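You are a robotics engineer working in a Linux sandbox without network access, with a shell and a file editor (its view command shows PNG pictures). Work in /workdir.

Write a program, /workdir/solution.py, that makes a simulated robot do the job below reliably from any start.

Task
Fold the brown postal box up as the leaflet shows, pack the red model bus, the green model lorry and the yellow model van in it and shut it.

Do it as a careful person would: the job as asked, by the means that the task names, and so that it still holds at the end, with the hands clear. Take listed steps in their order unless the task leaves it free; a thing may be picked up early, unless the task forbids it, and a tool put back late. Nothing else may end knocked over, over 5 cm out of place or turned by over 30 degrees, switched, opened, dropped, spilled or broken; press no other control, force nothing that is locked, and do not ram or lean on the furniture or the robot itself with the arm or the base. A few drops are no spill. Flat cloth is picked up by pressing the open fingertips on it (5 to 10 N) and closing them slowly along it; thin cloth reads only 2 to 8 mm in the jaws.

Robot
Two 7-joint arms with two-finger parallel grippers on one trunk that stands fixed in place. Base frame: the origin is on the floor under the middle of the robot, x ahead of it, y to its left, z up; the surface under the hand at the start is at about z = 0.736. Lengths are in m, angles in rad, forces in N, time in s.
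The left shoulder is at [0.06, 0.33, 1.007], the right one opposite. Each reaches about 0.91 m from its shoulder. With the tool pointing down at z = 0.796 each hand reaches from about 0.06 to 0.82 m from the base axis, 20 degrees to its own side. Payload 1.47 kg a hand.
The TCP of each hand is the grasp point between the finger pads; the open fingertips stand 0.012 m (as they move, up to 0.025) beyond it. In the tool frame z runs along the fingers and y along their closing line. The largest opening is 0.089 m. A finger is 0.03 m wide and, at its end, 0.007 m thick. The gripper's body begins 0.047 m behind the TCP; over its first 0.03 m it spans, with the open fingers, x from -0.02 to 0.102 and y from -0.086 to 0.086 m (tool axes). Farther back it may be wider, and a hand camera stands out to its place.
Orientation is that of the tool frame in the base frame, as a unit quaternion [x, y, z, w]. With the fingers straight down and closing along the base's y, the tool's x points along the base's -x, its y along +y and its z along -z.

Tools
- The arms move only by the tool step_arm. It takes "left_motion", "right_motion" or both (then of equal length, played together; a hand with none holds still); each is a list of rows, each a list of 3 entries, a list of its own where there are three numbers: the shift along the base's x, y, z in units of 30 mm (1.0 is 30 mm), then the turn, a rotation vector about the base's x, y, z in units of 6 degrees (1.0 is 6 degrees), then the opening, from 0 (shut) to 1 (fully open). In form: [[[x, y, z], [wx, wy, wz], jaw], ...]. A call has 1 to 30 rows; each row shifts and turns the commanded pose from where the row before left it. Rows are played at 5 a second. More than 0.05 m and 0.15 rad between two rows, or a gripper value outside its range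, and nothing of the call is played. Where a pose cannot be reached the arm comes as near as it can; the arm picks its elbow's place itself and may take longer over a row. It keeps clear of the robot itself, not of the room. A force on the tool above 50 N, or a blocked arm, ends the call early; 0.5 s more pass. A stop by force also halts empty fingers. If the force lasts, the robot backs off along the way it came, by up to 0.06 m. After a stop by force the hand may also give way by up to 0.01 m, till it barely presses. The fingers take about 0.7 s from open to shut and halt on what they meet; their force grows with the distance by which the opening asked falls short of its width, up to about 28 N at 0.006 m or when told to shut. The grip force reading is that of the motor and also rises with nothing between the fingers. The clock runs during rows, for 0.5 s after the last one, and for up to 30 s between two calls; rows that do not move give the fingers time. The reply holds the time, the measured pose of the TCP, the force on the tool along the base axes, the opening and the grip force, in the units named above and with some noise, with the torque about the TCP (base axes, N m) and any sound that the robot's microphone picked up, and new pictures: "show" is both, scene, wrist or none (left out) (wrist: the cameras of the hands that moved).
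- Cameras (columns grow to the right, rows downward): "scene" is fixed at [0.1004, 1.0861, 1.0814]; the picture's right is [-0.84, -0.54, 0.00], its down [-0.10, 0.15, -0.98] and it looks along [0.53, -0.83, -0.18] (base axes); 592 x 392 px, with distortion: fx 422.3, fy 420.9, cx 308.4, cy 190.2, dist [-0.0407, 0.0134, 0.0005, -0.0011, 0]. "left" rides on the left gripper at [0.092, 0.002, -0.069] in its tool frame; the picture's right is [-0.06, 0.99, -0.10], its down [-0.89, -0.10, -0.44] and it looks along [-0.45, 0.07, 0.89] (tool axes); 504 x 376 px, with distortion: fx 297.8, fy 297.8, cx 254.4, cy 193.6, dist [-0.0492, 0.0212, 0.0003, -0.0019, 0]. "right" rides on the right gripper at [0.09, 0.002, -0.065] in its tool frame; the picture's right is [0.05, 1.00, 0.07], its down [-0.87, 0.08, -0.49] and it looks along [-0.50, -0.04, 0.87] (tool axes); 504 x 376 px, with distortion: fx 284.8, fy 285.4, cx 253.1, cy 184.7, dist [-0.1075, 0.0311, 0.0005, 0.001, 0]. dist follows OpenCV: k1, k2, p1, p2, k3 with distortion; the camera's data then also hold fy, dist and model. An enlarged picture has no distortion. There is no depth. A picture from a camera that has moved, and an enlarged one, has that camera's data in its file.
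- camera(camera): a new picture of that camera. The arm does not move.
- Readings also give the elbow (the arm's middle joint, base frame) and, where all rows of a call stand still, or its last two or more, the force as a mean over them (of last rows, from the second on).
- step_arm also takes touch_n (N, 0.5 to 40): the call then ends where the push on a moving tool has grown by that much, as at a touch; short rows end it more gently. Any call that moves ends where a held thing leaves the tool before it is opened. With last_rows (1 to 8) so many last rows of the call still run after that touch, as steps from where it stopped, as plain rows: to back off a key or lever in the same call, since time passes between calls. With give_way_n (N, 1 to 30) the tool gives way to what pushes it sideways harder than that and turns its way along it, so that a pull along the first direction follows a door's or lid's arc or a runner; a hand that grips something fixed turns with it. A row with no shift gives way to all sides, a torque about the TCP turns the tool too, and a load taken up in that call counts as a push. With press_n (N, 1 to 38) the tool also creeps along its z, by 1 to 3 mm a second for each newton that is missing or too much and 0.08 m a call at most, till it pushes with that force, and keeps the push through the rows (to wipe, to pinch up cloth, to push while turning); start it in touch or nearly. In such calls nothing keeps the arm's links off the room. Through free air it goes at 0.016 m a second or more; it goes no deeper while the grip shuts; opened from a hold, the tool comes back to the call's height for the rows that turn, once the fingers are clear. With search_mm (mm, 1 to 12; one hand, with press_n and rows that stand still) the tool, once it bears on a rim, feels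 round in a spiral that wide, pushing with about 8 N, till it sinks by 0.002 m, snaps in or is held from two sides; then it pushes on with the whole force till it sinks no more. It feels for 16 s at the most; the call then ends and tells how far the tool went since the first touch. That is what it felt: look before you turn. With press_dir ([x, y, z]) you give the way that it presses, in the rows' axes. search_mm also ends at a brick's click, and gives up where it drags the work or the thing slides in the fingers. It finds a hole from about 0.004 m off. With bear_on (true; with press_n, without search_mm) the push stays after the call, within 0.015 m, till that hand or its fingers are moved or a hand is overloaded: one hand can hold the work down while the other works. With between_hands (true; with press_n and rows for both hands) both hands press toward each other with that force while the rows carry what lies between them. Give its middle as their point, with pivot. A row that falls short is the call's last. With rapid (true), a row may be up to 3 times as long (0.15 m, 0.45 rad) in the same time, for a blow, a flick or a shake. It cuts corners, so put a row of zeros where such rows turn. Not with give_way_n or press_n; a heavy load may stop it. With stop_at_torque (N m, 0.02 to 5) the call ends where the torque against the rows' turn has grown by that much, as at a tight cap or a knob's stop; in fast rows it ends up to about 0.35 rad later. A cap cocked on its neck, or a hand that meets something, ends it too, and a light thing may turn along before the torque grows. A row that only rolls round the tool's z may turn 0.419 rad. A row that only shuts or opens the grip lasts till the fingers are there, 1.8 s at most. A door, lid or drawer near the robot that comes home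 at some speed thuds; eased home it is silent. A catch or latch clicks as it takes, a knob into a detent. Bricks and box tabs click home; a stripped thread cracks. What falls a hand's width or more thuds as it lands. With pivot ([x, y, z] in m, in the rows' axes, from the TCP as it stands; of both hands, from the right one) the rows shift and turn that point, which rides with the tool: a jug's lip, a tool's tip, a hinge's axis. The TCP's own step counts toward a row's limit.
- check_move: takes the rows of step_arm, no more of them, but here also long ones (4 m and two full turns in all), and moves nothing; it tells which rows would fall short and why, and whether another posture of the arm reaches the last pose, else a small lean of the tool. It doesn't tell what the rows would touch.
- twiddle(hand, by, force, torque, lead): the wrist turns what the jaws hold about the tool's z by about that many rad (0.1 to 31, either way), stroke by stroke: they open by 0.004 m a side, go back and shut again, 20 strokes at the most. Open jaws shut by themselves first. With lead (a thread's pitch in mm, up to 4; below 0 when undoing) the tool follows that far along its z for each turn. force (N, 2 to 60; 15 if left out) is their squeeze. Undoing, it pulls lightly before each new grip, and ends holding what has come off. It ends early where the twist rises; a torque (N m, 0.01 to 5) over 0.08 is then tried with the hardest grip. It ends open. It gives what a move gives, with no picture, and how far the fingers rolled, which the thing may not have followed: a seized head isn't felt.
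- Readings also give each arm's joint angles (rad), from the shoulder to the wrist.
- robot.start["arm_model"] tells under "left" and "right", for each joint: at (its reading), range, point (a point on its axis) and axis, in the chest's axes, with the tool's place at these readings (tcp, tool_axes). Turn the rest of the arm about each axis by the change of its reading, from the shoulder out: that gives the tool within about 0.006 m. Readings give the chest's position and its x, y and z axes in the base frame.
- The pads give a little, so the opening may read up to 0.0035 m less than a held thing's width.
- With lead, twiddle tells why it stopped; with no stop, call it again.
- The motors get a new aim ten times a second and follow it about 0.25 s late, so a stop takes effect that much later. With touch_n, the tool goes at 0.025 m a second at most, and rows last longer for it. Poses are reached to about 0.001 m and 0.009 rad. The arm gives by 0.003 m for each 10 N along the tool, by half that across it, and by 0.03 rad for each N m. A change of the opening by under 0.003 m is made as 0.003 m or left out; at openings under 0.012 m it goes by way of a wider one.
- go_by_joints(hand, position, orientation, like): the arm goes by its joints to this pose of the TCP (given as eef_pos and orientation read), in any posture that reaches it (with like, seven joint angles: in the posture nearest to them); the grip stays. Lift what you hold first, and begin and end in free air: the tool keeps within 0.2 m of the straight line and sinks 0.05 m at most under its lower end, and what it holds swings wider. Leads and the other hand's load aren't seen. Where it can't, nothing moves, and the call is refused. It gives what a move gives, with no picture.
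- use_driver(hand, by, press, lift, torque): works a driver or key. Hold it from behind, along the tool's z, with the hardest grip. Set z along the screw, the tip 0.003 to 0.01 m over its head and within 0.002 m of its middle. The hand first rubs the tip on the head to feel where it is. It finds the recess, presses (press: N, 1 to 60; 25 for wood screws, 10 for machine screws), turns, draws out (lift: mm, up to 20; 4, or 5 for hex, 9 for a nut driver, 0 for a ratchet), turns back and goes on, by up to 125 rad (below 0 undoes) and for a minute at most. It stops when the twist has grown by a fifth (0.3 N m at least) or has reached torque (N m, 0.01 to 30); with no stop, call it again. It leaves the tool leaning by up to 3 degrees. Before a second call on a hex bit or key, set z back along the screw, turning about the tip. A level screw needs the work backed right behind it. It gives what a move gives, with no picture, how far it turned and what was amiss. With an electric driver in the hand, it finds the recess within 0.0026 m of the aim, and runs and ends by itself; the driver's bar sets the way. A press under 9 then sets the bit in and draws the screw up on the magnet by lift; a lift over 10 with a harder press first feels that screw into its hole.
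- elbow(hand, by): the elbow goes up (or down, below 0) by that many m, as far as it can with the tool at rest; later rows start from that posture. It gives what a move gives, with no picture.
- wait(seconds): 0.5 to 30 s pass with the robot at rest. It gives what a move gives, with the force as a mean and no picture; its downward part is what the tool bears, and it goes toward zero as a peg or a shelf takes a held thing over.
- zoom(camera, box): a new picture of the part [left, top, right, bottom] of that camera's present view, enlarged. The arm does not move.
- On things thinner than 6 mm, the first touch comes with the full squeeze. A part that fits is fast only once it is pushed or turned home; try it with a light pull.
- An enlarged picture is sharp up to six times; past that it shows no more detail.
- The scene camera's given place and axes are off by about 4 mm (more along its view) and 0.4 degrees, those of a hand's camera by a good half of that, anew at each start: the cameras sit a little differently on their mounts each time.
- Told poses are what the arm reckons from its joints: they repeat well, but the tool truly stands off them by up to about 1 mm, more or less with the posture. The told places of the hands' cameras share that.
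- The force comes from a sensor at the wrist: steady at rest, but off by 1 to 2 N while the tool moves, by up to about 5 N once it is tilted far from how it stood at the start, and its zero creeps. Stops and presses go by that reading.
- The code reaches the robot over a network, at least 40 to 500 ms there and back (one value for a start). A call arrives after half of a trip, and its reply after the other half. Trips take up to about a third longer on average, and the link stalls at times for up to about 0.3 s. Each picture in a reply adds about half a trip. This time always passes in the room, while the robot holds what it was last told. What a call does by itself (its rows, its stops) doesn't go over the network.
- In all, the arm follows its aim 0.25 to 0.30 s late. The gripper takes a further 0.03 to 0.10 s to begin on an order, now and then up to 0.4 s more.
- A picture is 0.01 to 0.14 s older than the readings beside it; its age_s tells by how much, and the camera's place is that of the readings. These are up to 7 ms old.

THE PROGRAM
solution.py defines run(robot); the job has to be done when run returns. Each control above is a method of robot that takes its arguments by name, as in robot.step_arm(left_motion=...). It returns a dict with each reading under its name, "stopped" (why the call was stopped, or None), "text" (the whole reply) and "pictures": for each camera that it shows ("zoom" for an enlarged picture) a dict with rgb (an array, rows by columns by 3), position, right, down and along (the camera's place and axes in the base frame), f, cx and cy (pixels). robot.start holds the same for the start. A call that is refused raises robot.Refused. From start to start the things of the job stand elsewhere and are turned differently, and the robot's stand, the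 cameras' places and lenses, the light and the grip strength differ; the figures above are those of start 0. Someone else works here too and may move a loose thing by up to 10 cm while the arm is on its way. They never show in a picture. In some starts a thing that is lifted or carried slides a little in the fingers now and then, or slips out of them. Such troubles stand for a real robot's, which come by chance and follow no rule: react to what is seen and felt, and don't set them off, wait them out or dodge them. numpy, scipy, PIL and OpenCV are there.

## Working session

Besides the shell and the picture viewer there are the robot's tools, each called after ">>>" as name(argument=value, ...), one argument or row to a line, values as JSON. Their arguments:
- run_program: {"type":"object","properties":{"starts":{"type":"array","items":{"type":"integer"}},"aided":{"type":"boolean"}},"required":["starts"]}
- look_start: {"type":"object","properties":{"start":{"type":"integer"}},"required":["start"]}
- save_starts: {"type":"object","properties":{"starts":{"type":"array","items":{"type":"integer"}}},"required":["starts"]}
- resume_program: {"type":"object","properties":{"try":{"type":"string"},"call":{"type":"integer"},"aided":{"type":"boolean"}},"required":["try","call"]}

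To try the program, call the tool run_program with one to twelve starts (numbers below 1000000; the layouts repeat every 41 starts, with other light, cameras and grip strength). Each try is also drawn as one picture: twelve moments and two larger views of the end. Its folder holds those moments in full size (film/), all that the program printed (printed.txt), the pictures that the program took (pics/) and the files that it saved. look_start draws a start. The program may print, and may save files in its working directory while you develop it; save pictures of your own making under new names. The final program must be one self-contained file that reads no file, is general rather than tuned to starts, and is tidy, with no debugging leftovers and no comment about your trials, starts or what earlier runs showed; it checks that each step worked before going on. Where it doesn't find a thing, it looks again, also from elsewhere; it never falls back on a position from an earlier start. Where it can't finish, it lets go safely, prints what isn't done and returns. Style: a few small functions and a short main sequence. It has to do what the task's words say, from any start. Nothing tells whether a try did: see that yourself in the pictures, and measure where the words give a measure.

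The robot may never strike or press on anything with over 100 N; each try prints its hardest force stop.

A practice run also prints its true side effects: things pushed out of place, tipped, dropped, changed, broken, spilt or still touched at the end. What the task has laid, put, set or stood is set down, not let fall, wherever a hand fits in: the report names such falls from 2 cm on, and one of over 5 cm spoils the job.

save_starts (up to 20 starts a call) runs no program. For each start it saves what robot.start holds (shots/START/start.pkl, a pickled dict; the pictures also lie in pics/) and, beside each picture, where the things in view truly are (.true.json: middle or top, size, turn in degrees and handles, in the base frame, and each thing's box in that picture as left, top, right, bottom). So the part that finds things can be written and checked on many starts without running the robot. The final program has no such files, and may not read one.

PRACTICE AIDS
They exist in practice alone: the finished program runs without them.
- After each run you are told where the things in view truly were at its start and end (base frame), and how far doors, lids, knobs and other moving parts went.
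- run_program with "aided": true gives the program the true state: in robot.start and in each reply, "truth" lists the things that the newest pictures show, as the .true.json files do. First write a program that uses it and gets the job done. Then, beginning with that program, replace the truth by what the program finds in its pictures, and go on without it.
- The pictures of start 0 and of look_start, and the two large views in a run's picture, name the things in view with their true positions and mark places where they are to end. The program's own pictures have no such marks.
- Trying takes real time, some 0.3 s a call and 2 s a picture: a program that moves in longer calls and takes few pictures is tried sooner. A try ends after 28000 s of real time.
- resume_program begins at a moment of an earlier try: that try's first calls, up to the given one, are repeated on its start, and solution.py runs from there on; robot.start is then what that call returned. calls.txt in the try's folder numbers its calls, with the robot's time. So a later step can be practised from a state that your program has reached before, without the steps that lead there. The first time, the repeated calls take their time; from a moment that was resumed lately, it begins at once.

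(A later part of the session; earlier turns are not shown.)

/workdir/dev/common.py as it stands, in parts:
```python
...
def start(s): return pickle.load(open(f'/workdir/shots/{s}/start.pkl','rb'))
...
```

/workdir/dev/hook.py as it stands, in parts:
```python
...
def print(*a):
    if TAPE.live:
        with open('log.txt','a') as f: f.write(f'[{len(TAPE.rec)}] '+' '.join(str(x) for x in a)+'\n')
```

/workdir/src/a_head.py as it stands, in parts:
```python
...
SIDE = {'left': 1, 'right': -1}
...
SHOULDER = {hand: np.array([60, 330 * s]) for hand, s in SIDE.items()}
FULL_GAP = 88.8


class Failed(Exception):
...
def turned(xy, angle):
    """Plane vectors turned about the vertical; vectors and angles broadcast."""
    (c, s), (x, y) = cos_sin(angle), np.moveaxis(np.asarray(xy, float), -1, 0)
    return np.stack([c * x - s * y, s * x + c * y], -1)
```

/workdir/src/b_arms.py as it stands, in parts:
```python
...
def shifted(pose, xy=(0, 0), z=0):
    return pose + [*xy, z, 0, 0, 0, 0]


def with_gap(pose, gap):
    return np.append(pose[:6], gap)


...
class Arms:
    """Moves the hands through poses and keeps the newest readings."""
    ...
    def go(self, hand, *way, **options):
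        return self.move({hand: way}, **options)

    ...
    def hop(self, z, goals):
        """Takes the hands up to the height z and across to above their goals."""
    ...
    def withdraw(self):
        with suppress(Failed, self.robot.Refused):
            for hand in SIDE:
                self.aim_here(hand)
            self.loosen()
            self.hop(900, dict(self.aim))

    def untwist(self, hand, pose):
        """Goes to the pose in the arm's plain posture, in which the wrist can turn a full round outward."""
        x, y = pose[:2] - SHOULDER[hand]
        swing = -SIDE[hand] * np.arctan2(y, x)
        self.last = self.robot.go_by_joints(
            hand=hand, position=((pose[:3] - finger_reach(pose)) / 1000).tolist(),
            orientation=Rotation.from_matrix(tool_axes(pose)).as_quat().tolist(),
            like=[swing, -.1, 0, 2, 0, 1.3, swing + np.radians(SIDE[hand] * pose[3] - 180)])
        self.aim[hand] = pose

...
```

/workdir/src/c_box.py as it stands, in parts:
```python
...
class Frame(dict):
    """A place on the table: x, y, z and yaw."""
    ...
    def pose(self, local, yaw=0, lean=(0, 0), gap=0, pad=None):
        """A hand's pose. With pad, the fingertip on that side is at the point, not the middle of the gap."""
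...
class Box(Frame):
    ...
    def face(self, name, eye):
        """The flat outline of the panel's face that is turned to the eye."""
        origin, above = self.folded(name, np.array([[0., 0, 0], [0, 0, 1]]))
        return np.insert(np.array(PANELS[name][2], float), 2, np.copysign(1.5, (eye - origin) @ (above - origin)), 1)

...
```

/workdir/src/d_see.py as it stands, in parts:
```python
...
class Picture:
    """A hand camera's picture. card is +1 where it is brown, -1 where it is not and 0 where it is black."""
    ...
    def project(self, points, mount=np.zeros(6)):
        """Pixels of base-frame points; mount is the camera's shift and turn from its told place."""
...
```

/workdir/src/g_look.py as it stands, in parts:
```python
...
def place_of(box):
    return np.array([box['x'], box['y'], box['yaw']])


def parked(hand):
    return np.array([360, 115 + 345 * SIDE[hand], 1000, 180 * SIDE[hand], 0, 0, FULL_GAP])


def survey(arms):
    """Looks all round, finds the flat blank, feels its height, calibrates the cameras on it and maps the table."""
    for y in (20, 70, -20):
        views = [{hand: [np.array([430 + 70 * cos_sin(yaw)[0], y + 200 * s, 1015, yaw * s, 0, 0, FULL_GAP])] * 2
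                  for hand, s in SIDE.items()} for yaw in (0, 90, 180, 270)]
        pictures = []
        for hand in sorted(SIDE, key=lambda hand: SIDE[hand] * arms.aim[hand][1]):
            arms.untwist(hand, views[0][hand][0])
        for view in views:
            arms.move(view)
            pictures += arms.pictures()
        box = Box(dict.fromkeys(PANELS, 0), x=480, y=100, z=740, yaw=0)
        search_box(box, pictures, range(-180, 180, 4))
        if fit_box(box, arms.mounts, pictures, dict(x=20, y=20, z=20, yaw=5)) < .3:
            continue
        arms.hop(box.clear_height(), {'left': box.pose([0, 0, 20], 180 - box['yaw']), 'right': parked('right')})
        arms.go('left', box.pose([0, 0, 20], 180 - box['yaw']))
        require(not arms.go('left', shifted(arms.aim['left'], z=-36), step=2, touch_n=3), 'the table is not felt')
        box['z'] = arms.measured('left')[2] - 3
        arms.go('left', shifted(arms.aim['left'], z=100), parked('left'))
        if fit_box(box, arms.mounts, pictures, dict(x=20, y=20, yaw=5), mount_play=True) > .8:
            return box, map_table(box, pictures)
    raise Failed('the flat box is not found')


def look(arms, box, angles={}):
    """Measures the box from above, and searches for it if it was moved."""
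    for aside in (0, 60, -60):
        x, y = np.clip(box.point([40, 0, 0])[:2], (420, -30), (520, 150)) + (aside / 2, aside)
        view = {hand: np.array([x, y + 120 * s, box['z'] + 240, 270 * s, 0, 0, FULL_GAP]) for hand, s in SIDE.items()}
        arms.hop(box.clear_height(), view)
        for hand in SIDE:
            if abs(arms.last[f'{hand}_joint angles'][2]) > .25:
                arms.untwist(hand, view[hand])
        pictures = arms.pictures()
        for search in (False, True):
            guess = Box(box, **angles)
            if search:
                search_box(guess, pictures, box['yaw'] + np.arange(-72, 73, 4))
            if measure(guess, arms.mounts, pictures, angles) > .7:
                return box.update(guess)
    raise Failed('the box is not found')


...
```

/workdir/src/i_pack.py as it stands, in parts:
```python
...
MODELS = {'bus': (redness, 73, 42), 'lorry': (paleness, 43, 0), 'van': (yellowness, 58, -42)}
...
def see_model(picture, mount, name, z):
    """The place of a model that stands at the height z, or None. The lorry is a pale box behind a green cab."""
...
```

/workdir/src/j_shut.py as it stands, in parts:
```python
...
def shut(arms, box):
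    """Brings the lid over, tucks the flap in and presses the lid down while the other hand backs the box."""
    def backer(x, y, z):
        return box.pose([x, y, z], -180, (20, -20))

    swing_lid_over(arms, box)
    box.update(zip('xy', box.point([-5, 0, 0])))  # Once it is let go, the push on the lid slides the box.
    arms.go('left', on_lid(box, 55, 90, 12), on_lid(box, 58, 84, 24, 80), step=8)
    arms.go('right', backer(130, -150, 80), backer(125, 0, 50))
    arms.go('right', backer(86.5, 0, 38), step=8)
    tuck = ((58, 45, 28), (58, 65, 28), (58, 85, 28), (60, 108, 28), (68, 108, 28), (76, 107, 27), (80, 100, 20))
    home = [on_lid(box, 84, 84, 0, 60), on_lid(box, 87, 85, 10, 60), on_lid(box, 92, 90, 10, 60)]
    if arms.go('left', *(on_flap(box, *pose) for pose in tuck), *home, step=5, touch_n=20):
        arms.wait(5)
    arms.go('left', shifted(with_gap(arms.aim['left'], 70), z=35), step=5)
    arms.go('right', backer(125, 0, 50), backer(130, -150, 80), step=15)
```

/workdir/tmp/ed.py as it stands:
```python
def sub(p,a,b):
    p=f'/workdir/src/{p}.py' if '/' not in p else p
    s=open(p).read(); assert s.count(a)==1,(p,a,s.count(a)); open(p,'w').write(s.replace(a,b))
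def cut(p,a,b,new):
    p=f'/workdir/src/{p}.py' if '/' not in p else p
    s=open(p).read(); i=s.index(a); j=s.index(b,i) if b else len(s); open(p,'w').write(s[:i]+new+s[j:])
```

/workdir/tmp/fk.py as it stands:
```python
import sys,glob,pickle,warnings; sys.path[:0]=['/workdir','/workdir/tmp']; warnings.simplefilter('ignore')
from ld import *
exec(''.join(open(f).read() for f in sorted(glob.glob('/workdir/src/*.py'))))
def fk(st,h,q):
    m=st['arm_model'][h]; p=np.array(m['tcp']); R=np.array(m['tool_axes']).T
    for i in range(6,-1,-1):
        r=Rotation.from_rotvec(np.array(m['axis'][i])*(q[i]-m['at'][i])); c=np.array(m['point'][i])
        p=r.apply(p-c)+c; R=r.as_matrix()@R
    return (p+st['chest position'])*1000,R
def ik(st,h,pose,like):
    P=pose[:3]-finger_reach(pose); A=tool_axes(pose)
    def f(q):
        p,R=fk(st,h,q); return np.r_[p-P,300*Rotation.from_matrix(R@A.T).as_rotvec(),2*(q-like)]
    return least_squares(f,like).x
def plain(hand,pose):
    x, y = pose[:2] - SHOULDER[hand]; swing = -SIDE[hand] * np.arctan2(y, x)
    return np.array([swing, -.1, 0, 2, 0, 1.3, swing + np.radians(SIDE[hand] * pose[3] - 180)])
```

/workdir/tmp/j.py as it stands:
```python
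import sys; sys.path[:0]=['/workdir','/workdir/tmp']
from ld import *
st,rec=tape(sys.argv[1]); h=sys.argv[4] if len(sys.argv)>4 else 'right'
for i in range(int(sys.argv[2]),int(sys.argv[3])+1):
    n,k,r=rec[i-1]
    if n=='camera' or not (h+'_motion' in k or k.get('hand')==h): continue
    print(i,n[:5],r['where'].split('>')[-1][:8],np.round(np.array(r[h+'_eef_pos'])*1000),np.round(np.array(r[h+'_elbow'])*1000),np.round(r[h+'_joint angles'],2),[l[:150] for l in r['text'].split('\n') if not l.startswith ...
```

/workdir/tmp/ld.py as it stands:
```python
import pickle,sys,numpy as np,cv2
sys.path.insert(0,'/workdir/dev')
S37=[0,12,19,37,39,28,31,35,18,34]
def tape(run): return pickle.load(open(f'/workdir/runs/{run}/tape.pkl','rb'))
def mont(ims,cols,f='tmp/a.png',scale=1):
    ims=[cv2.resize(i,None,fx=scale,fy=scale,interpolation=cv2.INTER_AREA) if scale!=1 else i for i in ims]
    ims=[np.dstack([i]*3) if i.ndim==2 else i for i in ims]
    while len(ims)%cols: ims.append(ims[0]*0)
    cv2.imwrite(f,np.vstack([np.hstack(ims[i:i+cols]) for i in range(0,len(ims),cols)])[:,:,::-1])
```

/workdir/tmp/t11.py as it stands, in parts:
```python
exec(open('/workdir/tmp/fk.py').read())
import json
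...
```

```bash
cd /workdir; sed -i 's/float(m\[1\])<.85/float(m[1])<.78/; s/float(l.split()\[2\])<.45/float(l.split()[2])<.4/' sm; ./sm 047 9
```

```text
== 11 s s s s s s LS86 RS87 aj15 IW79 IW63 IW92 LW98 RW100 FL54 l:2,0,14,0 b:-2,43,14,0 v:2,-41,14,0 LID92 [392] end 887.5 
== 13 s s s s s s s s s LS85 RS86 aj10 IW85 IW68 IW93 LW99 RW96 aj14 FL57 v:-1,-41,14,1 l:3,-1,13,-1 b:3,41,15,0 LID92 FL88 [410] end 879.5 
== 16 s LS85 RS87 aj11 IW84 IW70 LS89 IW93 LW96 FL57 v:-1,-43,13,0 b:4,42,14,0 [342] end 758.8 
   [173] look 0.77x2 at 509,150,-0 e -0.5,-0.8,-0.0 LS 80/89 LFE 79/90 RFE 80/90 FW 88/89 WT 117/86 IW 95/93
   [299] A step was broken off: the lorry is not in the grip.
   [341] Not done: packing and shutting the box, because the lorry cannot be found.
== 21 s s s LS85 RS88 aj12 IW84 IW69 LS89 IW93 LW98 RW96 FL54 l:3,0,15,0 b:-1,42,13,0 v:-3,-41,15,0 LID93 [389] end 851.2 
   [289] A step was broken off: something is in the way beside the van.
   [305] A step was broken off: the bus is not in the grip.
   [348] A step was broken off: the van is not in the grip.
== 22 s s s s LS86 RS88 aj11 IW84 IW68 LS89 IW93 LW98 RW100 FL58 v:-2,-42,14,0 b:1,42,13,0 l:3,0,13,0 LID27 FL62 LID91 [388] end 854.0 
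   [362]    ! shut the right forearm leant on something, up to 17 N
   [362]    ! shut stopped in row 9 (right hand): the arm was blocked
   [362] A step was broken off: stopped in row 9 (right hand): the arm was blocked
   [363]    ! look>look the right forearm leant on something, up to 15 N
== 23 s s LS87 RS86 aj12 IW85 IW68 IW93 LW97 RW97 FL56 l:3,0,13,0 v:-1,-42,15,0 b:3,42,15,1 LID92 FL87 [345] end 793.3 
== 24 s LS86 RS86 aj10 IW81 IW65 LS89 IW93 LW96 FL58 v:-1,-42,14,-1 b:1,43,14,-1 l:2,1,13,-1 LID92 [338] end 775.4 
== 25 s LS87 RS86 aj12 IW84 IW66 IW93 LW99 RW96 FL56 l:4,1,13,0 b:-5,42,13,0 v:-1,-43,13,0T180 LID92 [359] end 904.2 
   [267] A step was broken off: the bus is not in the grip.
   [300] A step was broken off: the van is not in the grip.
== 26 s s s s LS86 RS87 aj10 IW84 IW66 IW93 LW98 RW98 FL57 l:1,0,14,0 v:-2,-43,13,0 b:-1,41,13,-1 LID92 [356] end 775.1 
== 27 s s LS85 RS86 aj10 IW82 IW67 LS89 IW94 LW97 FL56 b:-1,43,13,0 l:2,-1,14,0 v:-2,-41,14,0 LID92 [343] end 775.5 
   [181] look 0.77x2 at 511,150,-0 e -0.8,0.0,0.2 LS 81/89 LFE 81/90 FW 88/89 WT 86/86 IW 107/94Traceback (most recent call last):
  File "/workdir/./sm", line 18, in <module>
    if float(l.split()[2])<.95 or abs(float(l.split()[4]))>1: o.append(l)
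       ~~~~~^^^^^^^^^^^^^^
ValueError: could not convert string to float: 'survey'
```

```bash
cd /workdir && sed -i "s/elif 'survey' in l:/elif '] survey' in l:/" sm; ./sm 047 9 | sed -n '/== 29/,$p'; python3 tmp/j.py 047_start29 1 16; python3 tmp/j.py 047_start22 354 363; python3 - <<'E'
import glob,json,numpy as np
o=[]
for s in range(40):
    T={}
    for f in glob.glob(f'/workdir/shots/{s}/**/*.true.json',recursive=True):
        j=json.load(open(f)); j=j if isinstance(j,list) else j.get('things',j); T.update({t['name']:t for t in j})
    l=T.get('postal box leaflet'); 
    if l:
        a=np.radians(l['yaw']+86); v=np.array([[np.cos(a),-np.sin(a)],[np.sin(a),np.cos(a)]])@[.247,1.019]
        o.append((round((l['centre'][1]-v[1])*1000),round((l['centre'][0]-v[0])*1000),s))
print(sorted(o)[::-1][:14],len(o))
E
```

```text
== 29 [16] end 27.5 
   [15]    ! survey stopped in row 17 (right hand): the force on the tool passed its limit at 50 N 
   [15] Not done: folding, packing and shutting the box, because stopped in row 17 (right hand): the force on the tool passed its limit at 50 N 
== 30 s LS86 RS88 aj11 IW85 IW67 LS89 IW93 LW98 RW97 FL56 v:-2,-42,14,0 b:0,42,14,0 l:0,0,14,0 LID92 [334] end 893.2 
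Mon Jan  4 16:28:47 2027
1 go_by survey [ 500. -180. 1027.] [  97. -318. 1302.] [ 0.35 -0.05 -0.02  1.92  0.    1.26 -2.81] []
3 step_ survey [ 500. -180. 1027.] [  96. -318. 1302.] [ 0.35 -0.05 -0.02  1.92 -0.    1.26 -2.81] []
6 step_ survey [ 431. -180. 1027.] [  32. -332. 1303.] [ 0.27 -0.27  0.1   2.14  0.03  1.26 -1.21] []
9 step_ survey [ 361. -180. 1027.] [ -43. -320. 1286.] [ 0.06 -0.52  0.32  2.33  0.16  1.31  0.3 ] []
12 step_ survey [ 431. -180. 1027.] [  20. -289. 1299.] [-0.28 -0.32  0.58  2.14  0.18  1.28  1.79] []
15 step_ survey [ 359. -233. 1014.] [ -73. -306. 1272.] [-0.06 -0.64  0.3   2.45  0.18  1.26  0.9 ] ['stops so far: 1, the hardest at 50 N', 'stopped in row 17 (right hand): the force on the tool passed its limit at 50 N (the readings are from after the stop); the commanded pose is now the m']
16 step_  [ 358. -233. 1014.] [ -72. -306. 1273.] [-0.06 -0.63  0.3   2.45  0.18  1.27  0.89] ['stops so far: 1, the hardest at 50 N']
354 step_ swing_li [330.  50. 827.] [  96. -258. 1294.] [ 1.31  0.1  -0.31  2.5   1.13  0.22 -0.07] []
355 step_ swing_li [331.  50. 825.] [  97. -256. 1293.] [ 1.3   0.11 -0.3   2.49  1.18  0.22 -0.11] []
357 step_ swing_li [330.   1. 832.] [  89. -298. 1302.] [ 1.25 -0.04 -0.33  2.63  1.08  0.23 -0.11] []
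358 step_ swing_li [339. -57. 865.] [  58. -368. 1302.] [ 1.05 -0.28 -0.33  2.77  0.67  0.32  0.11] []
359 go_by swing_li [346. -67. 872.] [  29. -307. 1302.] [ 0.14 -0.25  0.53  2.61  0.55  0.66  0.25] []
362 step_ shut [530. -33. 854.] [ 257. -295. 1228.] [0.07 0.57 0.4  1.68 0.27 1.11 0.28] ['the right forearm leant on something, up to 17 N', 'stops so far: 1', 'stopped in row 9 (right hand): the arm was blocked; the commanded pose is now the measured one']
363 step_ look [ 435.    3. 1000.] [ 124. -285. 1294.] [ 0.36  0.09  0.38  1.84 -0.04  1.22  2.33] ['the right forearm leant on something, up to 15 N', 'stops so far: 1']
[] 0
```

```bash
cd /workdir && python3 - <<'E'
import sys; sys.path[:0]=['/workdir','/workdir/tmp']
from ld import *
import cv2,glob
ims=[]
for run,i in (('047_start16',299),('047_start21',305),('047_start21',348),('047_start25',267),('047_start25',300)):
    st,rec=tape(run)
    r=rec[i-1][2]; print(run,i,[(rec[j][2].get('stopped') or '')[:40]+f" z{rec[j][2]['right_eef_pos'][2]:.3f} w{rec[j][2]['right_width']:.3f}" for j in range(i-3,i)],r.get('heard'))
    r=next(r for n,k,r in rec[i:] if n=='camera' and 'find_m' in r['where']); ims.append(r['pictures']['right']['rgb'][:260,80:420])
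    print('   ',[(t['name'][-3:],np.round(t['centre'],3).tolist(),t['tilt']) for t in r['truth'] if 'model ' in t['name'][1:]])
st,rec=tape('047_start29'); c=[r for n,k,r in rec if n=='camera' and k['camera']=='right']
ims.append(cv2.resize(cv2.imread(sorted(glob.glob('runs/047_start29/film/*'))[-2])[:,:,::-1],(340,260)))
cv2.imwrite('tmp/a.png',np.vstack([np.hstack(ims[:3]),np.hstack(ims[3:6])])[:,:,::-1])
E
```

```text
047_start16 299 [' z0.847 w0.023', 'stopped in row 6 (right hand): the held  z0.848 w0.014', ' z0.848 w0.014'] None
    [('bus', [0.493, -0.156, 0.769], 0), ('rry', [0.418, -0.049, 0.78], 90), ('van', [0.429, 0.113, 0.762], 0)]
047_start21 305 ['stopped in row 13 (right hand): the forc z0.782 w0.036', 'stopped in row 10 (right hand): the held z0.840 w0.014', ' z0.847 w0.014'] None
    [('bus', [0.424, -0.085, 0.768], 0), ('rry', [0.415, -0.141, 0.769], 0), ('van', [0.407, -0.2, 0.769], 0)]
047_start21 348 ['stopped in row 14 (right hand): the forc z0.782 w0.036', 'stopped in row 10 (right hand): the held z0.844 w0.014', ' z0.847 w0.014'] None
    [('bus', [0.373, 0.157, 0.762], 0), ('rry', [0.377, 0.111, 0.764], 0), ('van', [0.407, -0.194, 0.769], 0)]
047_start25 267 [' z0.842 w0.023', 'stopped in row 13 (right hand): the held z0.842 w0.014', ' z0.843 w0.014'] None
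    [('bus', [0.374, -0.066, 0.754], 0), ('rry', [0.426, -0.19, 0.763], 0), ('van', [0.444, -0.317, 0.763], 0)]
047_start25 300 ['stopped in row 13 (right hand): the forc z0.777 w0.036', 'stopped in row 10 (right hand): the held z0.842 w0.014', ' z0.842 w0.014'] None
    [('bus', [0.374, -0.066, 0.754], 0), ('rry', [0.374, 0.108, 0.757], 0), ('van', [0.437, -0.293, 0.763], 180)]
```

View /workdir/tmp/a.png

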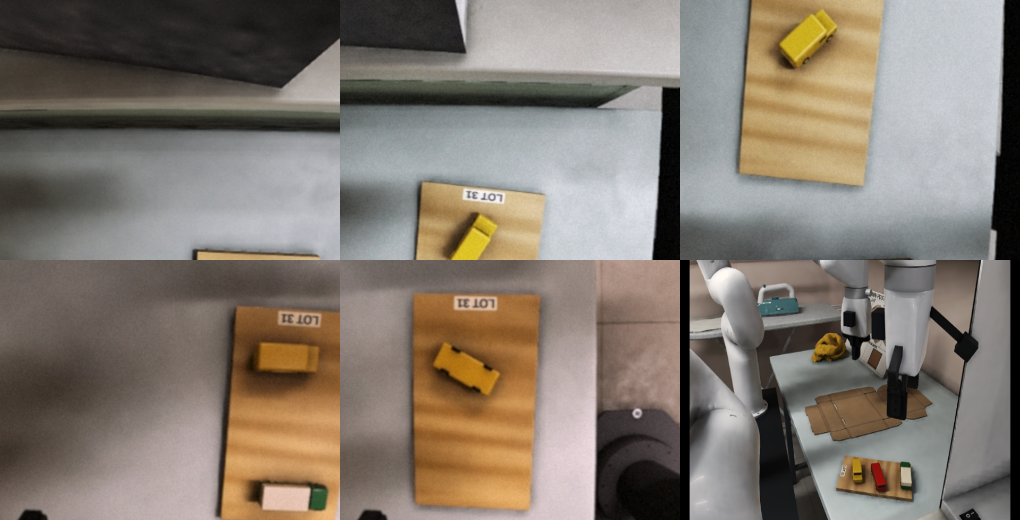

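```bash
cd /workdir
python3 - <<'E'
import sys; sys.path[:0]=['/workdir','/workdir/tmp']
from ld import *
import cv2,glob
ims=[]
for run in ('047_start22','047_start16','047_start29','046_start1'):
    st,rec=tape(run)
    T={t['name']:t for n,k,r in rec for t in r.get('truth',[]) if 'postal' not in t['name'] and 'model' not in t['name'] and 'shirt' not in t['name']}
    print(run,[{k:v for k,v in t.items() if k in('name','centre','size','yaw')} for t in T.values()])
    ims.append(st['pictures']['scene']['rgb'])
cv2.imwrite('tmp/a.png',np.vstack([np.hstack(ims[:2]),np.hstack(ims[2:])])[:,:,::-1])
E
```

```text
047_start22 []
047_start16 [{'name': 'light tent light switch', 'centre': [0.504, -0.388, 0.851]}, {'name': 'light tent turntable', 'centre': [0.62, -0.578, 0.856]}, {'name': 'light tent', 'centre': [0.639, -0.582, 1.041], 'size': [0.425, 0.387, 0.425], 'yaw': -101.0}]
047_start29 []
046_start1 []
```

View /workdir/tmp/a.png

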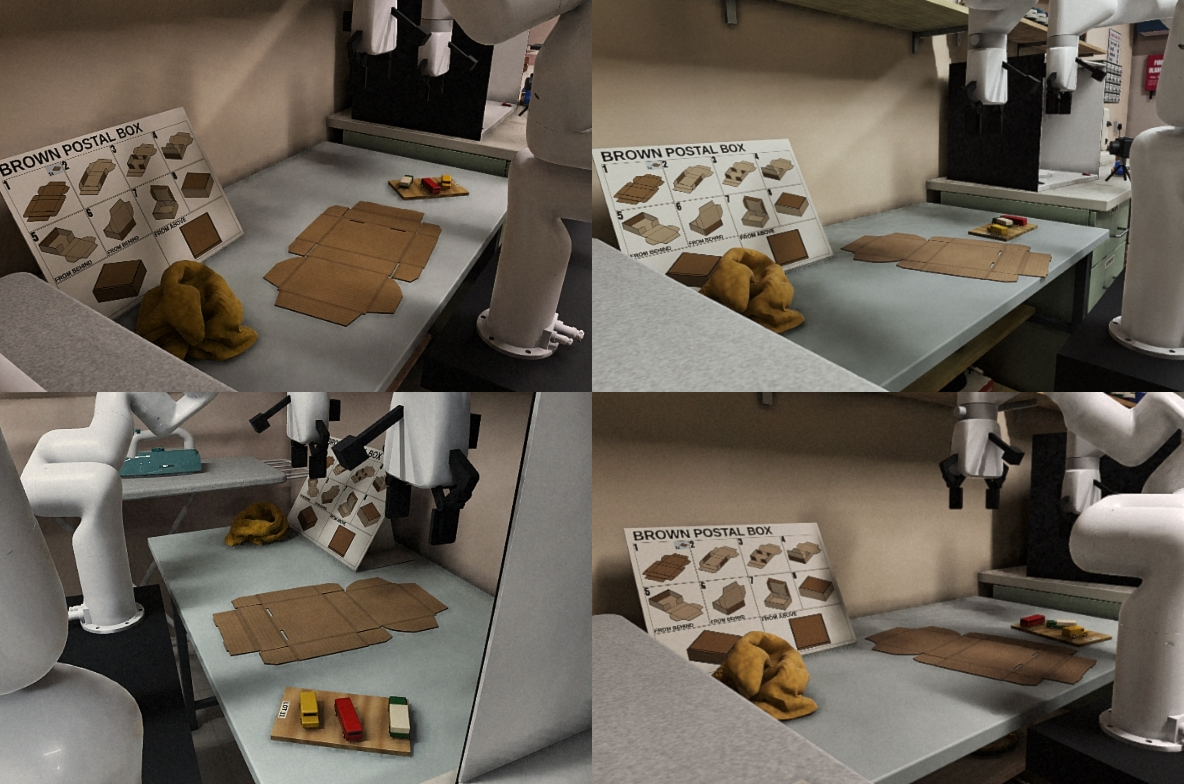

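```bash
cd /workdir
python3 - <<'E'
import sys; sys.path.insert(0,'tmp')
from ed import *
sub('g_look',"np.array([360, 115 + 345 * SIDE[hand], 1000,","np.array([*{'left': (360, 460), 'right': (290, -170)}[hand], 1000,")
sub('g_look',"for y in (20, 70, -20):","for y in (50, 100, 150):")
sub('g_look',"y + 200 * s, 1015","y + 185 * s, 1015")
sub('g_look',"abs(arms.last[f'{hand}_joint angles'][2]) > .25","abs(arms.last[f'{hand}_joint angles'][2] + ELBOW_IN[hand]) > .25")
sub('a_head',"FULL_GAP = 88.8\n","FULL_GAP = 88.8\nELBOW_IN = {'left': 0, 'right': .35}  # In rad; the right forearm bulges toward the light tent.\n")
sub('b_arms',"like=[swing, -.1, 0, 2,","like=[swing + ELBOW_IN[hand], -.1, -ELBOW_IN[hand], 2,")
sub('j_shut',"""    def backer(x, y, z):
        return box.pose([x, y, z], -180, (20, -20))
""","""    def backer(x, y, z, lean=20):
        return box.pose([x, y, z], -180, (lean, -lean))
""")
sub('j_shut',"arms.go('right', backer(130, -150, 80), backer(125, 0, 50))","arms.go('right', backer(115, -140, 80, 10), backer(125, 0, 50))")
sub('j_shut',"backer(125, 0, 50), backer(130, -150, 80), step=15)","backer(125, 0, 50), backer(135, -140, 80, 10), step=15)")
E
cat > dev/drop.py <<'E'

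def run(robot):
    arms = Arms(robot); rng = np.random.default_rng(int(robot.start['left_eef_pos'][0] * 1e4))
    z0 = [t for t in robot.start['truth'] if t['name'] == 'brown postal box'][0]['centre'][2] * 1000 - 1.5
    arms.untwist('left', parked('left')); arms.untwist('right', np.array([400, -150, z0 + 220, -180, -20, 0, FULL_GAP]))
    T = {}
    def shot():
        T.update({t['name'].split()[-1]: t for t in robot.camera(camera='right')['truth'] if t['name'].split()[-1] in MODELS})
    for k in range(7):
        for x in (330, 430, 530):
            arms.hop(z0 + 150, {'right': np.array([x, -150, z0 + 200, -180, -20, 0, FULL_GAP])}); shot()
        for n in MODELS:
            t = T[n]; c = np.array(t['centre']) * 1000; yaw = t['yaw'] % -180 - 180 * (t['yaw'] % -180 > -70)
            f = Frame(x=c[0], y=c[1], z=z0, yaw=yaw)
            try:
                arms.hop(z0 + 130, {'right': f.pose([0, 0, 109], gap=36)}); arms.go('right', f.pose([0, 0, 109], gap=36)); shot()
                if k == 6 or c[2] < z0: continue
                arms.go('right', f.pose([0, 0, 45], gap=40)); arms.go('right', f.pose([0, 0, 0], gap=40), step=4, touch_n=4)
                g = shifted(arms.aim['right'], z=4); end = k >= 4
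                d = turned((1, 0) if end else (0, 1), yaw); d = d * np.sign(d @ (.2, 1))
                if end: g[4:6] = -28 * d; g[2] += 7
                arms.go('right', g, *[with_gap(g, 10)] * 2, shifted(with_gap(g, 10), z=50), step=10)
                h = shifted(with_gap(g, 10), z=50); h[4:6] = (58 if end else 52) * d
                arms.go('right', h); arms.go('right', shifted(h, z=-50), step=4, touch_n=3)
                h = with_gap(arms.aim['right'], 40) if end else shifted(with_gap(arms.aim['right'], 44), z=12)
                arms.go('right', h, h, shifted(h, 50 * d, 60), step=10)
            except Failed as e:
                print(e); arms.withdraw()
E
X=dev/drop.py ./mk2 0 && echo built
```

```text
built
```

```bash
cd /workdir && grep -n "ELBOW_IN" src/*.py | cut -c1-140; grep -n "lean=20" src/j_shut.py; grep -c "default_rng" solution.py; ls runs | tail -3
```

```text
src/a_head.py:22:ELBOW_IN = {'left': 0, 'right': .35}  # In rad; the right forearm bulges toward the light tent.
src/b_arms.py:150:            like=[swing + ELBOW_IN[hand], -.1, -ELBOW_IN[hand], 2, 0, 1.3, swing + np.radians(SIDE[hand] * pose[3] - 180)]
src/g_look.py:43:            if abs(arms.last[f'{hand}_joint angles'][2] + ELBOW_IN[hand]) > .25:
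40:    def backer(x, y, z, lean=20):
1
047_start27
047_start29
047_start30
```

>>> run_program(
  starts=[10,18,24,14],
  aided=true,
)

```text
start 10: the program ran to its end; ended at 386 s after 188 calls; force stops 0; side effects: none; picture: runs/048_start10/film.png
truly, at the start (base frame, m): brown postal box middle [0.493, 0.104, 0.739], turned -89.0 degrees; red model bus middle [0.558, -0.148, 0.759], turned 84.0 degrees; brown postal box inside top [0.495, 0.104, 0.74], turned -89.0 degrees; green model lorry middle [0.505, -0.127, 0.758], turned 84.0 degrees; yellow model van middle [0.441, -0.12, 0.758], turned 61.0 degrees; light tent light switch middle [0.447, -0.49, 0.842], turned to -10.0 degrees (shut -10.0, open 10.0); model board middle [0.492, -0.129, 0.742], turned -108.0 degrees; brown postal box wall top middle [0.367, 0.101, 0.739], turned to -0.0 degrees (shut 90.0, open 0.0); brown postal box front wall middle [0.396, 0.101, 0.739], turned to -0.0 degrees (shut 90.0, open 0.0); brown postal box inner wall middle [0.339, 0.1, 0.739], turned to -0.0 degrees (shut 90.0, open 0.0); brown postal box left front ear middle [0.393, 0.213, 0.739], turned to -0.0 degrees (shut 90.0, open 0.0); brown postal box left side middle [0.491, 0.216, 0.739], turned to -0.0 degrees (shut 90.0, open 0.0); brown postal box right front ear middle [0.398, -0.011, 0.739], turned to -0.0 degrees (shut 90.0, open 0.0); brown postal box right side middle [0.496, -0.009, 0.739], turned to -0.0 degrees (shut 90.0, open 0.0); brown postal box right back ear middle [0.593, -0.006, 0.739], turned to 0.0 degrees (shut 90.0, open 0.0); brown postal box back wall middle [0.591, 0.106, 0.739], turned to -0.0 degrees (shut 90.0, open 0.0)
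truly, at the end (base frame, m): brown postal box middle [0.493, 0.104, 0.739], turned -89.0 degrees; red model bus middle [0.536, -0.145, 0.759], turned 83.0 degrees; brown postal box inside top [0.495, 0.104, 0.74], turned -89.0 degrees; green model lorry middle [0.512, -0.125, 0.758], turned 83.0 degrees; yellow model van middle [0.474, -0.129, 0.759], turned 72.0 degrees; model board middle [0.51, -0.129, 0.742], turned -108.0 degrees; brown postal box right side middle [0.496, -0.009, 0.739], turned to -0.0 degrees (shut 90.0, open 0.0); brown postal box right front ear middle [0.398, -0.011, 0.739], turned to -0.0 degrees (shut 90.0, open 0.0); brown postal box right back ear middle [0.593, -0.006, 0.739], turned to 0.0 degrees (shut 90.0, open 0.0); brown postal box front wall middle [0.396, 0.101, 0.739], turned to -0.0 degrees (shut 90.0, open 0.0); brown postal box back wall middle [0.591, 0.106, 0.739], turned to -0.0 degrees (shut 90.0, open 0.0); brown postal box right lid wing middle [0.688, 0.007, 0.739], turned to 0.0 degrees (shut 90.0, open 0.0); brown postal box wall top middle [0.367, 0.101, 0.739], turned to -0.0 degrees (shut 90.0, open 0.0); brown postal box inner wall middle [0.339, 0.1, 0.739], turned to -0.0 degrees (shut 90.0, open 0.0); brown postal box lid middle [0.683, 0.108, 0.739], turned to 0.0 degrees (shut 90.0, open 0.0); brown postal box left side middle [0.491, 0.216, 0.739], turned to -0.0 degrees (shut 90.0, open 0.0)
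truly, parts that move: light tent light switch turns from -10 (shut) to 10 (open) degrees: -10 at the start, -10 to -10 on the way, -10 at the end; brown postal box wall top turns from 90 (shut) to 0 (open) degrees: -0 at the start, -0 to -0 on the way, -0 at the end; brown postal box front wall turns from 90 (shut) to 0 (open) degrees: -0 at the start, -0 to -0 on the way, -0 at the end; brown postal box inner wall turns from 90 (shut) to 0 (open) degrees: -0 at the start, -0 to -0 on the way, -0 at the end; brown postal box left front ear turns from 90 (shut) to 0 (open) degrees: -0 at the start, -0 to -0 on the way, -0 at the end; brown postal box left side turns from 90 (shut) to 0 (open) degrees: -0 at the start, -0 to -0 on the way, -0 at the end; brown postal box right front ear turns from 90 (shut) to 0 (open) degrees: -0 at the start, -0 to -0 on the way, -0 at the end; brown postal box right side turns from 90 (shut) to 0 (open) degrees: -0 at the start, -0 to -0 on the way, -0 at the end

start 18: the program ran to its end; ended at 354 s after 155 calls; force stops 1, the hardest at 50 N; side effects: none; picture: runs/048_start18/film.png
truly, at the start (base frame, m): brown postal box middle [0.518, 0.186, 0.738], turned -166.0 degrees; red model bus middle [0.503, -0.198, 0.756], turned 57.0 degrees; brown postal box inside top [0.518, 0.184, 0.74], turned -166.0 degrees; green model lorry middle [0.42, -0.098, 0.757], turned -90.0 degrees; yellow model van middle [0.457, -0.149, 0.757], turned -132.0 degrees; brown postal box front wall middle [0.494, 0.28, 0.738], turned to -0.0 degrees (shut 90.0, open 0.0); model board middle [0.442, -0.164, 0.741], turned -140.0 degrees; brown postal box right side middle [0.409, 0.158, 0.738], turned to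 -0.0 degrees (shut 90.0, open 0.0); brown postal box wall top middle [0.487, 0.308, 0.738], turned to -0.0 degrees (shut 90.0, open 0.0); brown postal box back wall middle [0.542, 0.091, 0.738], turned to -0.0 degrees (shut 90.0, open 0.0); brown postal box left side middle [0.627, 0.213, 0.738], turned to -0.0 degrees (shut 90.0, open 0.0); brown postal box right front ear middle [0.385, 0.252, 0.738], turned to -0.0 degrees (shut 90.0, open 0.0); brown postal box inner wall middle [0.48, 0.335, 0.738], turned to -0.0 degrees (shut 90.0, open 0.0); brown postal box left front ear middle [0.602, 0.308, 0.738], turned to -0.0 degrees (shut 90.0, open 0.0); brown postal box right lid wing middle [0.467, -0.026, 0.738], turned to 0.0 degrees (shut 90.0, open 0.0); brown postal box right back ear middle [0.433, 0.064, 0.738], turned to 0.0 degrees (shut 90.0, open 0.0)
truly, at the end (base frame, m): brown postal box middle [0.518, 0.186, 0.738], turned -166.0 degrees; red model bus middle [0.51, -0.202, 0.756], turned 56.0 degrees; brown postal box inside top [0.518, 0.184, 0.74], turned -166.0 degrees; green model lorry middle [0.404, -0.086, 0.778], turned -92.0 degrees; yellow model van middle [0.48, -0.163, 0.776], turned 36.0 degrees; model board middle [0.443, -0.163, 0.741], turned -140.0 degrees; brown postal box lid flap middle [0.586, -0.083, 0.738], turned to 0.0 degrees (shut 90.0, open 0.0); brown postal box right lid wing middle [0.467, -0.026, 0.738], turned to 0.0 degrees (shut 90.0, open 0.0); brown postal box lid middle [0.565, 0.002, 0.738], turned to 0.0 degrees (shut 90.0, open 0.0); brown postal box right back ear middle [0.433, 0.064, 0.738], turned to 0.0 degrees (shut 90.0, open 0.0); brown postal box left lid wing middle [0.664, 0.024, 0.738],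 turned to 0.0 degrees (shut 90.0, open 0.0); brown postal box back wall middle [0.542, 0.091, 0.738], turned to -0.0 degrees (shut 90.0, open 0.0); brown postal box inner wall middle [0.48, 0.335, 0.738], turned to -0.0 degrees (shut 90.0, open 0.0); brown postal box wall top middle [0.487, 0.308, 0.738], turned to -0.0 degrees (shut 90.0, open 0.0); brown postal box left back ear middle [0.65, 0.119, 0.738], turned to 0.0 degrees (shut 90.0, open 0.0); brown postal box right front ear middle [0.385, 0.252, 0.738], turned to -0.0 degrees (shut 90.0, open 0.0)
truly, parts that move: brown postal box front wall turns from 90 (shut) to 0 (open) degrees: -0 at the start, -0 to -0 on the way, -0 at the end; brown postal box right side turns from 90 (shut) to 0 (open) degrees: -0 at the start, -0 to -0 on the way, -0 at the end; brown postal box wall top turns from 90 (shut) to 0 (open) degrees: -0 at the start, -0 to -0 on the way, -0 at the end; brown postal box back wall turns from 90 (shut) to 0 (open) degrees: -0 at the start, -0 to -0 on the way, -0 at the end; brown postal box left side turns from 90 (shut) to 0 (open) degrees: -0 at the start, -0 to -0 on the way, -0 at the end; brown postal box right front ear turns from 90 (shut) to 0 (open) degrees: -0 at the start, -0 to -0 on the way, -0 at the end; brown postal box inner wall turns from 90 (shut) to 0 (open) degrees: -0 at the start, -0 to -0 on the way, -0 at the end; brown postal box left front ear turns from 90 (shut) to 0 (open) degrees: -0 at the start, -0 to -0 on the way, -0 at the end

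start 24: the program ran to its end; ended at 417 s after 212 calls; force stops 0; side effects: none; picture: runs/048_start24/film.png
truly, at the start (base frame, m): brown postal box middle [0.572, 0.155, 0.735], turned -87.0 degrees; red model bus middle [0.422, -0.133, 0.753], turned -94.0 degrees; brown postal box inside top [0.574, 0.155, 0.737], turned -87.0 degrees; green model lorry middle [0.473, -0.162, 0.753], turned 81.0 degrees; yellow model van middle [0.54, -0.132, 0.754], turned -126.0 degrees; model board middle [0.489, -0.154, 0.738], turned 90.0 degrees; brown postal box inner wall middle [0.418, 0.146, 0.735], turned to -0.0 degrees (shut 90.0, open 0.0); brown postal box wall top middle [0.446, 0.148, 0.735], turned to -0.0 degrees (shut 90.0, open 0.0); brown postal box left front ear middle [0.468, 0.261, 0.735], turned to -0.0 degrees (shut 90.0, open 0.0); brown postal box right front ear middle [0.481, 0.037, 0.735], turned to -0.0 degrees (shut 90.0, open 0.0); brown postal box front wall middle [0.475, 0.149, 0.735], turned to -0.0 degrees (shut 90.0, open 0.0); brown postal box left side middle [0.566, 0.267, 0.735], turned to -0.0 degrees (shut 90.0, open 0.0); brown postal box right side middle [0.578, 0.043, 0.735], turned to -0.0 degrees (shut 90.0, open 0.0); brown postal box left back ear middle [0.662, 0.272, 0.735], turned to 0.0 degrees (shut 90.0, open 0.0); brown postal box right back ear middle [0.675, 0.048, 0.735], turned to 0.0 degrees (shut 90.0, open 0.0); brown postal box back wall middle [0.669, 0.16, 0.735], turned to -0.0 degrees (shut 90.0, open 0.0)
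truly, at the end (base frame, m): brown postal box middle [0.572, 0.155, 0.735], turned -87.0 degrees; red model bus middle [0.429, -0.125, 0.753], turned -22.0 degrees; brown postal box inside top [0.574, 0.155, 0.737], turned -87.0 degrees; green model lorry middle [0.453, -0.068, 0.748], turned -61.0 degrees; yellow model van middle [0.562, -0.175, 0.754], turned -125.0 degrees; model board middle [0.499, -0.153, 0.738], turned 89.0 degrees; brown postal box right side middle [0.578, 0.043, 0.735], turned to -0.0 degrees (shut 90.0, open 0.0); brown postal box right front ear middle [0.481, 0.037, 0.735], turned to -0.0 degrees (shut 90.0, open 0.0); brown postal box right back ear middle [0.675, 0.048, 0.735], turned to 0.0 degrees (shut 90.0, open 0.0); brown postal box left front ear middle [0.468, 0.261, 0.735], turned to -0.0 degrees (shut 90.0, open 0.0); brown postal box right lid wing middle [0.77, 0.065, 0.735], turned to 0.0 degrees (shut 90.0, open 0.0); brown postal box front wall middle [0.475, 0.149, 0.735], turned to -0.0 degrees (shut 90.0, open 0.0); brown postal box wall top middle [0.446, 0.148, 0.735], turned to -0.0 degrees (shut 90.0, open 0.0); brown postal box left side middle [0.566, 0.267, 0.735], turned to -0.0 degrees (shut 90.0, open 0.0); brown postal box inner wall middle [0.418, 0.146, 0.735], turned to -0.0 degrees (shut 90.0, open 0.0); brown postal box back wall middle [0.669, 0.16, 0.735], turned to -0.0 degrees (shut 90.0, open 0.0)
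truly, parts that move: brown postal box inner wall turns from 90 (shut) to 0 (open) degrees: -0 at the start, -0 to -0 on the way, -0 at the end; brown postal box wall top turns from 90 (shut) to 0 (open) degrees: -0 at the start, -0 to -0 on the way, -0 at the end; brown postal box left front ear turns from 90 (shut) to 0 (open) degrees: -0 at the start, -0 to -0 on the way, -0 at the end; brown postal box right front ear turns from 90 (shut) to 0 (open) degrees: -0 at the start, -0 to -0 on the way, -0 at the end; brown postal box front wall turns from 90 (shut) to 0 (open) degrees: -0 at the start, -0 to -0 on the way, -0 at the end; brown postal box left side turns from 90 (shut) to 0 (open) degrees: -0 at the start, -0 to -0 on the way, -0 at the end; brown postal box right side turns from 90 (shut) to 0 (open) degrees: -0 at the start, -0 to -0 on the way, -0 at the end; brown postal box left back ear turns from 90 (shut) to 0 (open) degrees: 0 at the start, 0 to 0 on the way, 0 at the end

start 14: the program ran to its end; ended at 434 s after 237 calls; force stops 0; side effects: none; picture: runs/048_start14/film.png
truly, at the start (base frame, m): brown postal box middle [0.475, 0.155, 0.741], turned -107.0 degrees; red model bus middle [0.503, -0.203, 0.759], turned 132.0 degrees; brown postal box inside top [0.476, 0.154, 0.742], turned -107.0 degrees; green model lorry middle [0.457, -0.246, 0.759], turned -55.0 degrees; yellow model van middle [0.567, -0.183, 0.76], turned -62.0 degrees; brown postal box front wall middle [0.382, 0.184, 0.741], turned to -0.0 degrees (shut 90.0, open 0.0); brown postal box wall top middle [0.354, 0.192, 0.741], turned to -0.0 degrees (shut 90.0, open 0.0); brown postal box inner wall middle [0.327, 0.201, 0.741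], turned to -0.0 degrees (shut 90.0, open 0.0); brown postal box left front ear middle [0.415, 0.291, 0.741], turned to -0.0 degrees (shut 90.0, open 0.0); brown postal box left side middle [0.508, 0.262, 0.741], turned to -0.0 degrees (shut 90.0, open 0.0); brown postal box right front ear middle [0.348, 0.077, 0.741], turned to -0.0 degrees (shut 90.0, open 0.0); brown postal box right side middle [0.441, 0.048, 0.741], turned to -0.0 degrees (shut 90.0, open 0.0); brown postal box back wall middle [0.568, 0.126, 0.741], turned to -0.0 degrees (shut 90.0, open 0.0); brown postal box left back ear middle [0.6, 0.233, 0.741], turned to 0.0 degrees (shut 90.0, open 0.0); brown postal box right back ear middle [0.534, 0.019, 0.741], turned to 0.0 degrees (shut 90.0, open 0.0); model board middle [0.507, -0.212, 0.744], turned 114.0 degrees
truly, at the end (base frame, m): brown postal box middle [0.475, 0.155, 0.741], turned -107.0 degrees; red model bus middle [0.5, -0.202, 0.762], turned -121.0 degrees; brown postal box inside top [0.476, 0.154, 0.742], turned -107.0 degrees; green model lorry middle [0.45, -0.257, 0.783], turned -175.0 degrees; yellow model van middle [0.551, -0.188, 0.76], turned -62.0 degrees; model board middle [0.524, -0.204, 0.744], turned 114.0 degrees; brown postal box right lid wing middle [0.628, 0.001, 0.741], turned to 0.0 degrees (shut 90.0, open 0.0); brown postal box right back ear middle [0.534, 0.019, 0.741], turned to 0.0 degrees (shut 90.0, open 0.0); brown postal box right side middle [0.441, 0.048, 0.741], turned to -0.0 degrees (shut 90.0, open 0.0); brown postal box left front ear middle [0.415, 0.291, 0.741], turned to -0.0 degrees (shut 90.0, open 0.0); brown postal box lid middle [0.656, 0.099, 0.741], turned to 0.0 degrees (shut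 90.0, open 0.0); brown postal box back wall middle [0.568, 0.126, 0.741], turned to -0.0 degrees (shut 90.0, open 0.0); brown postal box lid flap middle [0.739, 0.073, 0.741], turned to 0.0 degrees (shut 90.0, open 0.0); brown postal box right front ear middle [0.348, 0.077, 0.741], turned to -0.0 degrees (shut 90.0, open 0.0); brown postal box left side middle [0.508, 0.262, 0.741], turned to -0.0 degrees (shut 90.0, open 0.0); brown postal box inner wall middle [0.327, 0.201, 0.741], turned to -0.0 degrees (shut 90.0, open 0.0)
truly, parts that move: brown postal box front wall turns from 90 (shut) to 0 (open) degrees: -0 at the start, -0 to -0 on the way, -0 at the end; brown postal box wall top turns from 90 (shut) to 0 (open) degrees: -0 at the start, -0 to -0 on the way, -0 at the end; brown postal box inner wall turns from 90 (shut) to 0 (open) degrees: -0 at the start, -0 to -0 on the way, -0 at the end; brown postal box left front ear turns from 90 (shut) to 0 (open) degrees: -0 at the start, -0 to -0 on the way, -0 at the end; brown postal box left side turns from 90 (shut) to 0 (open) degrees: -0 at the start, -0 to -0 on the way, -0 at the end; brown postal box right front ear turns from 90 (shut) to 0 (open) degrees: -0 at the start, -0 to -0 on the way, -0 at the end; brown postal box right side turns from 90 (shut) to 0 (open) degrees: -0 at the start, -0 to -0 on the way, -0 at the end; brown postal box back wall turns from 90 (shut) to 0 (open) degrees: -0 at the start, -0 to -0 on the way, -0 at the end
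```

```bash
cd /workdir; cat > tmp/t12.py <<'E'
exec(open('/workdir/tmp/fk.py').read())
from collections import Counter
C=Counter(); crops=[]; E=[]
for d in sorted(glob.glob('/workdir/runs/048_start*')):
    st,rec=tape(d.split('/')[-1]); z0=[t for t in st['truth'] if t['name']=='brown postal box'][0]['centre'][2]*1000-1.5; had=set()
    for i,(n,k,r) in enumerate(rec):
        if n!='camera': continue
        p=Picture('right',r['pictures']['right']); far=rec[i-1][2]['right_width']>.08
        for t in r['truth']:
            n=t['name'].split()[-1]; c=np.array(t.get('centre',[0,0,0]))*1000
            if n not in MODELS: continue
            u,v=p.project(c).round().astype(int)
            if not(45<u<459 and 45<v<230) or (not far and np.linalg.norm(c[:2]-np.array(rec[i-1][2]['right_eef_pos'][:2])*1000)>15): continue
            pose='end' if c[2]-z0>30 else 'up' if t['tilt']<30 else 'side' if t['tilt']<150 else 'down'
            s=see_model(p,np.zeros(6),n,z0+9); ok='-'
            if s:
                e=[*turned(place_of(s)[:2]-c[:2],-t['yaw']),(s['yaw']-t['yaw']+90)%180-90]; ok='ok' if abs(e[0])<11 and abs(e[1])<5.5 and abs(e[2])<10 else 'bad'
            C[n,pose,'F' if far else 'N',ok]+=1
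            if (n,pose,far,ok) not in had and pose!='up' and (ok!='ok' or not far):
                had.add((n,pose,far,ok)); im=np.pad(r['pictures']['right']['rgb'],((70,70),(70,70),(0,0)))[v:v+140,u:u+140].copy(); cv2.putText(im,f'{n[0]} {pose} {ok}',(2,12),0,.45,(0,0,255),1); crops.append(im)
print(' '.join(f'{"/".join(k)}={v}' for k,v in sorted(C.items())))
crops+=[crops[0]*0]*(-len(crops)%8)
cv2.imwrite('/workdir/tmp/a.png',np.vstack([np.hstack(crops[i:i+8]) for i in range(0,len(crops),8)])[:,:,::-1])
E
python3 tmp/t12.py
```

```text
bus/end/F/-=2 bus/end/F/ok=1 bus/end/N/bad=2 bus/side/F/ok=3 bus/side/N/ok=2 bus/up/F/ok=36 bus/up/N/ok=17 lorry/down/F/-=2 lorry/down/N/-=2 lorry/end/F/-=1 lorry/end/N/-=1 lorry/up/F/-=2 lorry/up/F/ok=30 lorry/up/N/ok=21 van/side/F/-=1 van/side/F/ok=3 van/side/N/ok=3 van/up/F/ok=22 van/up/N/ok=19
```

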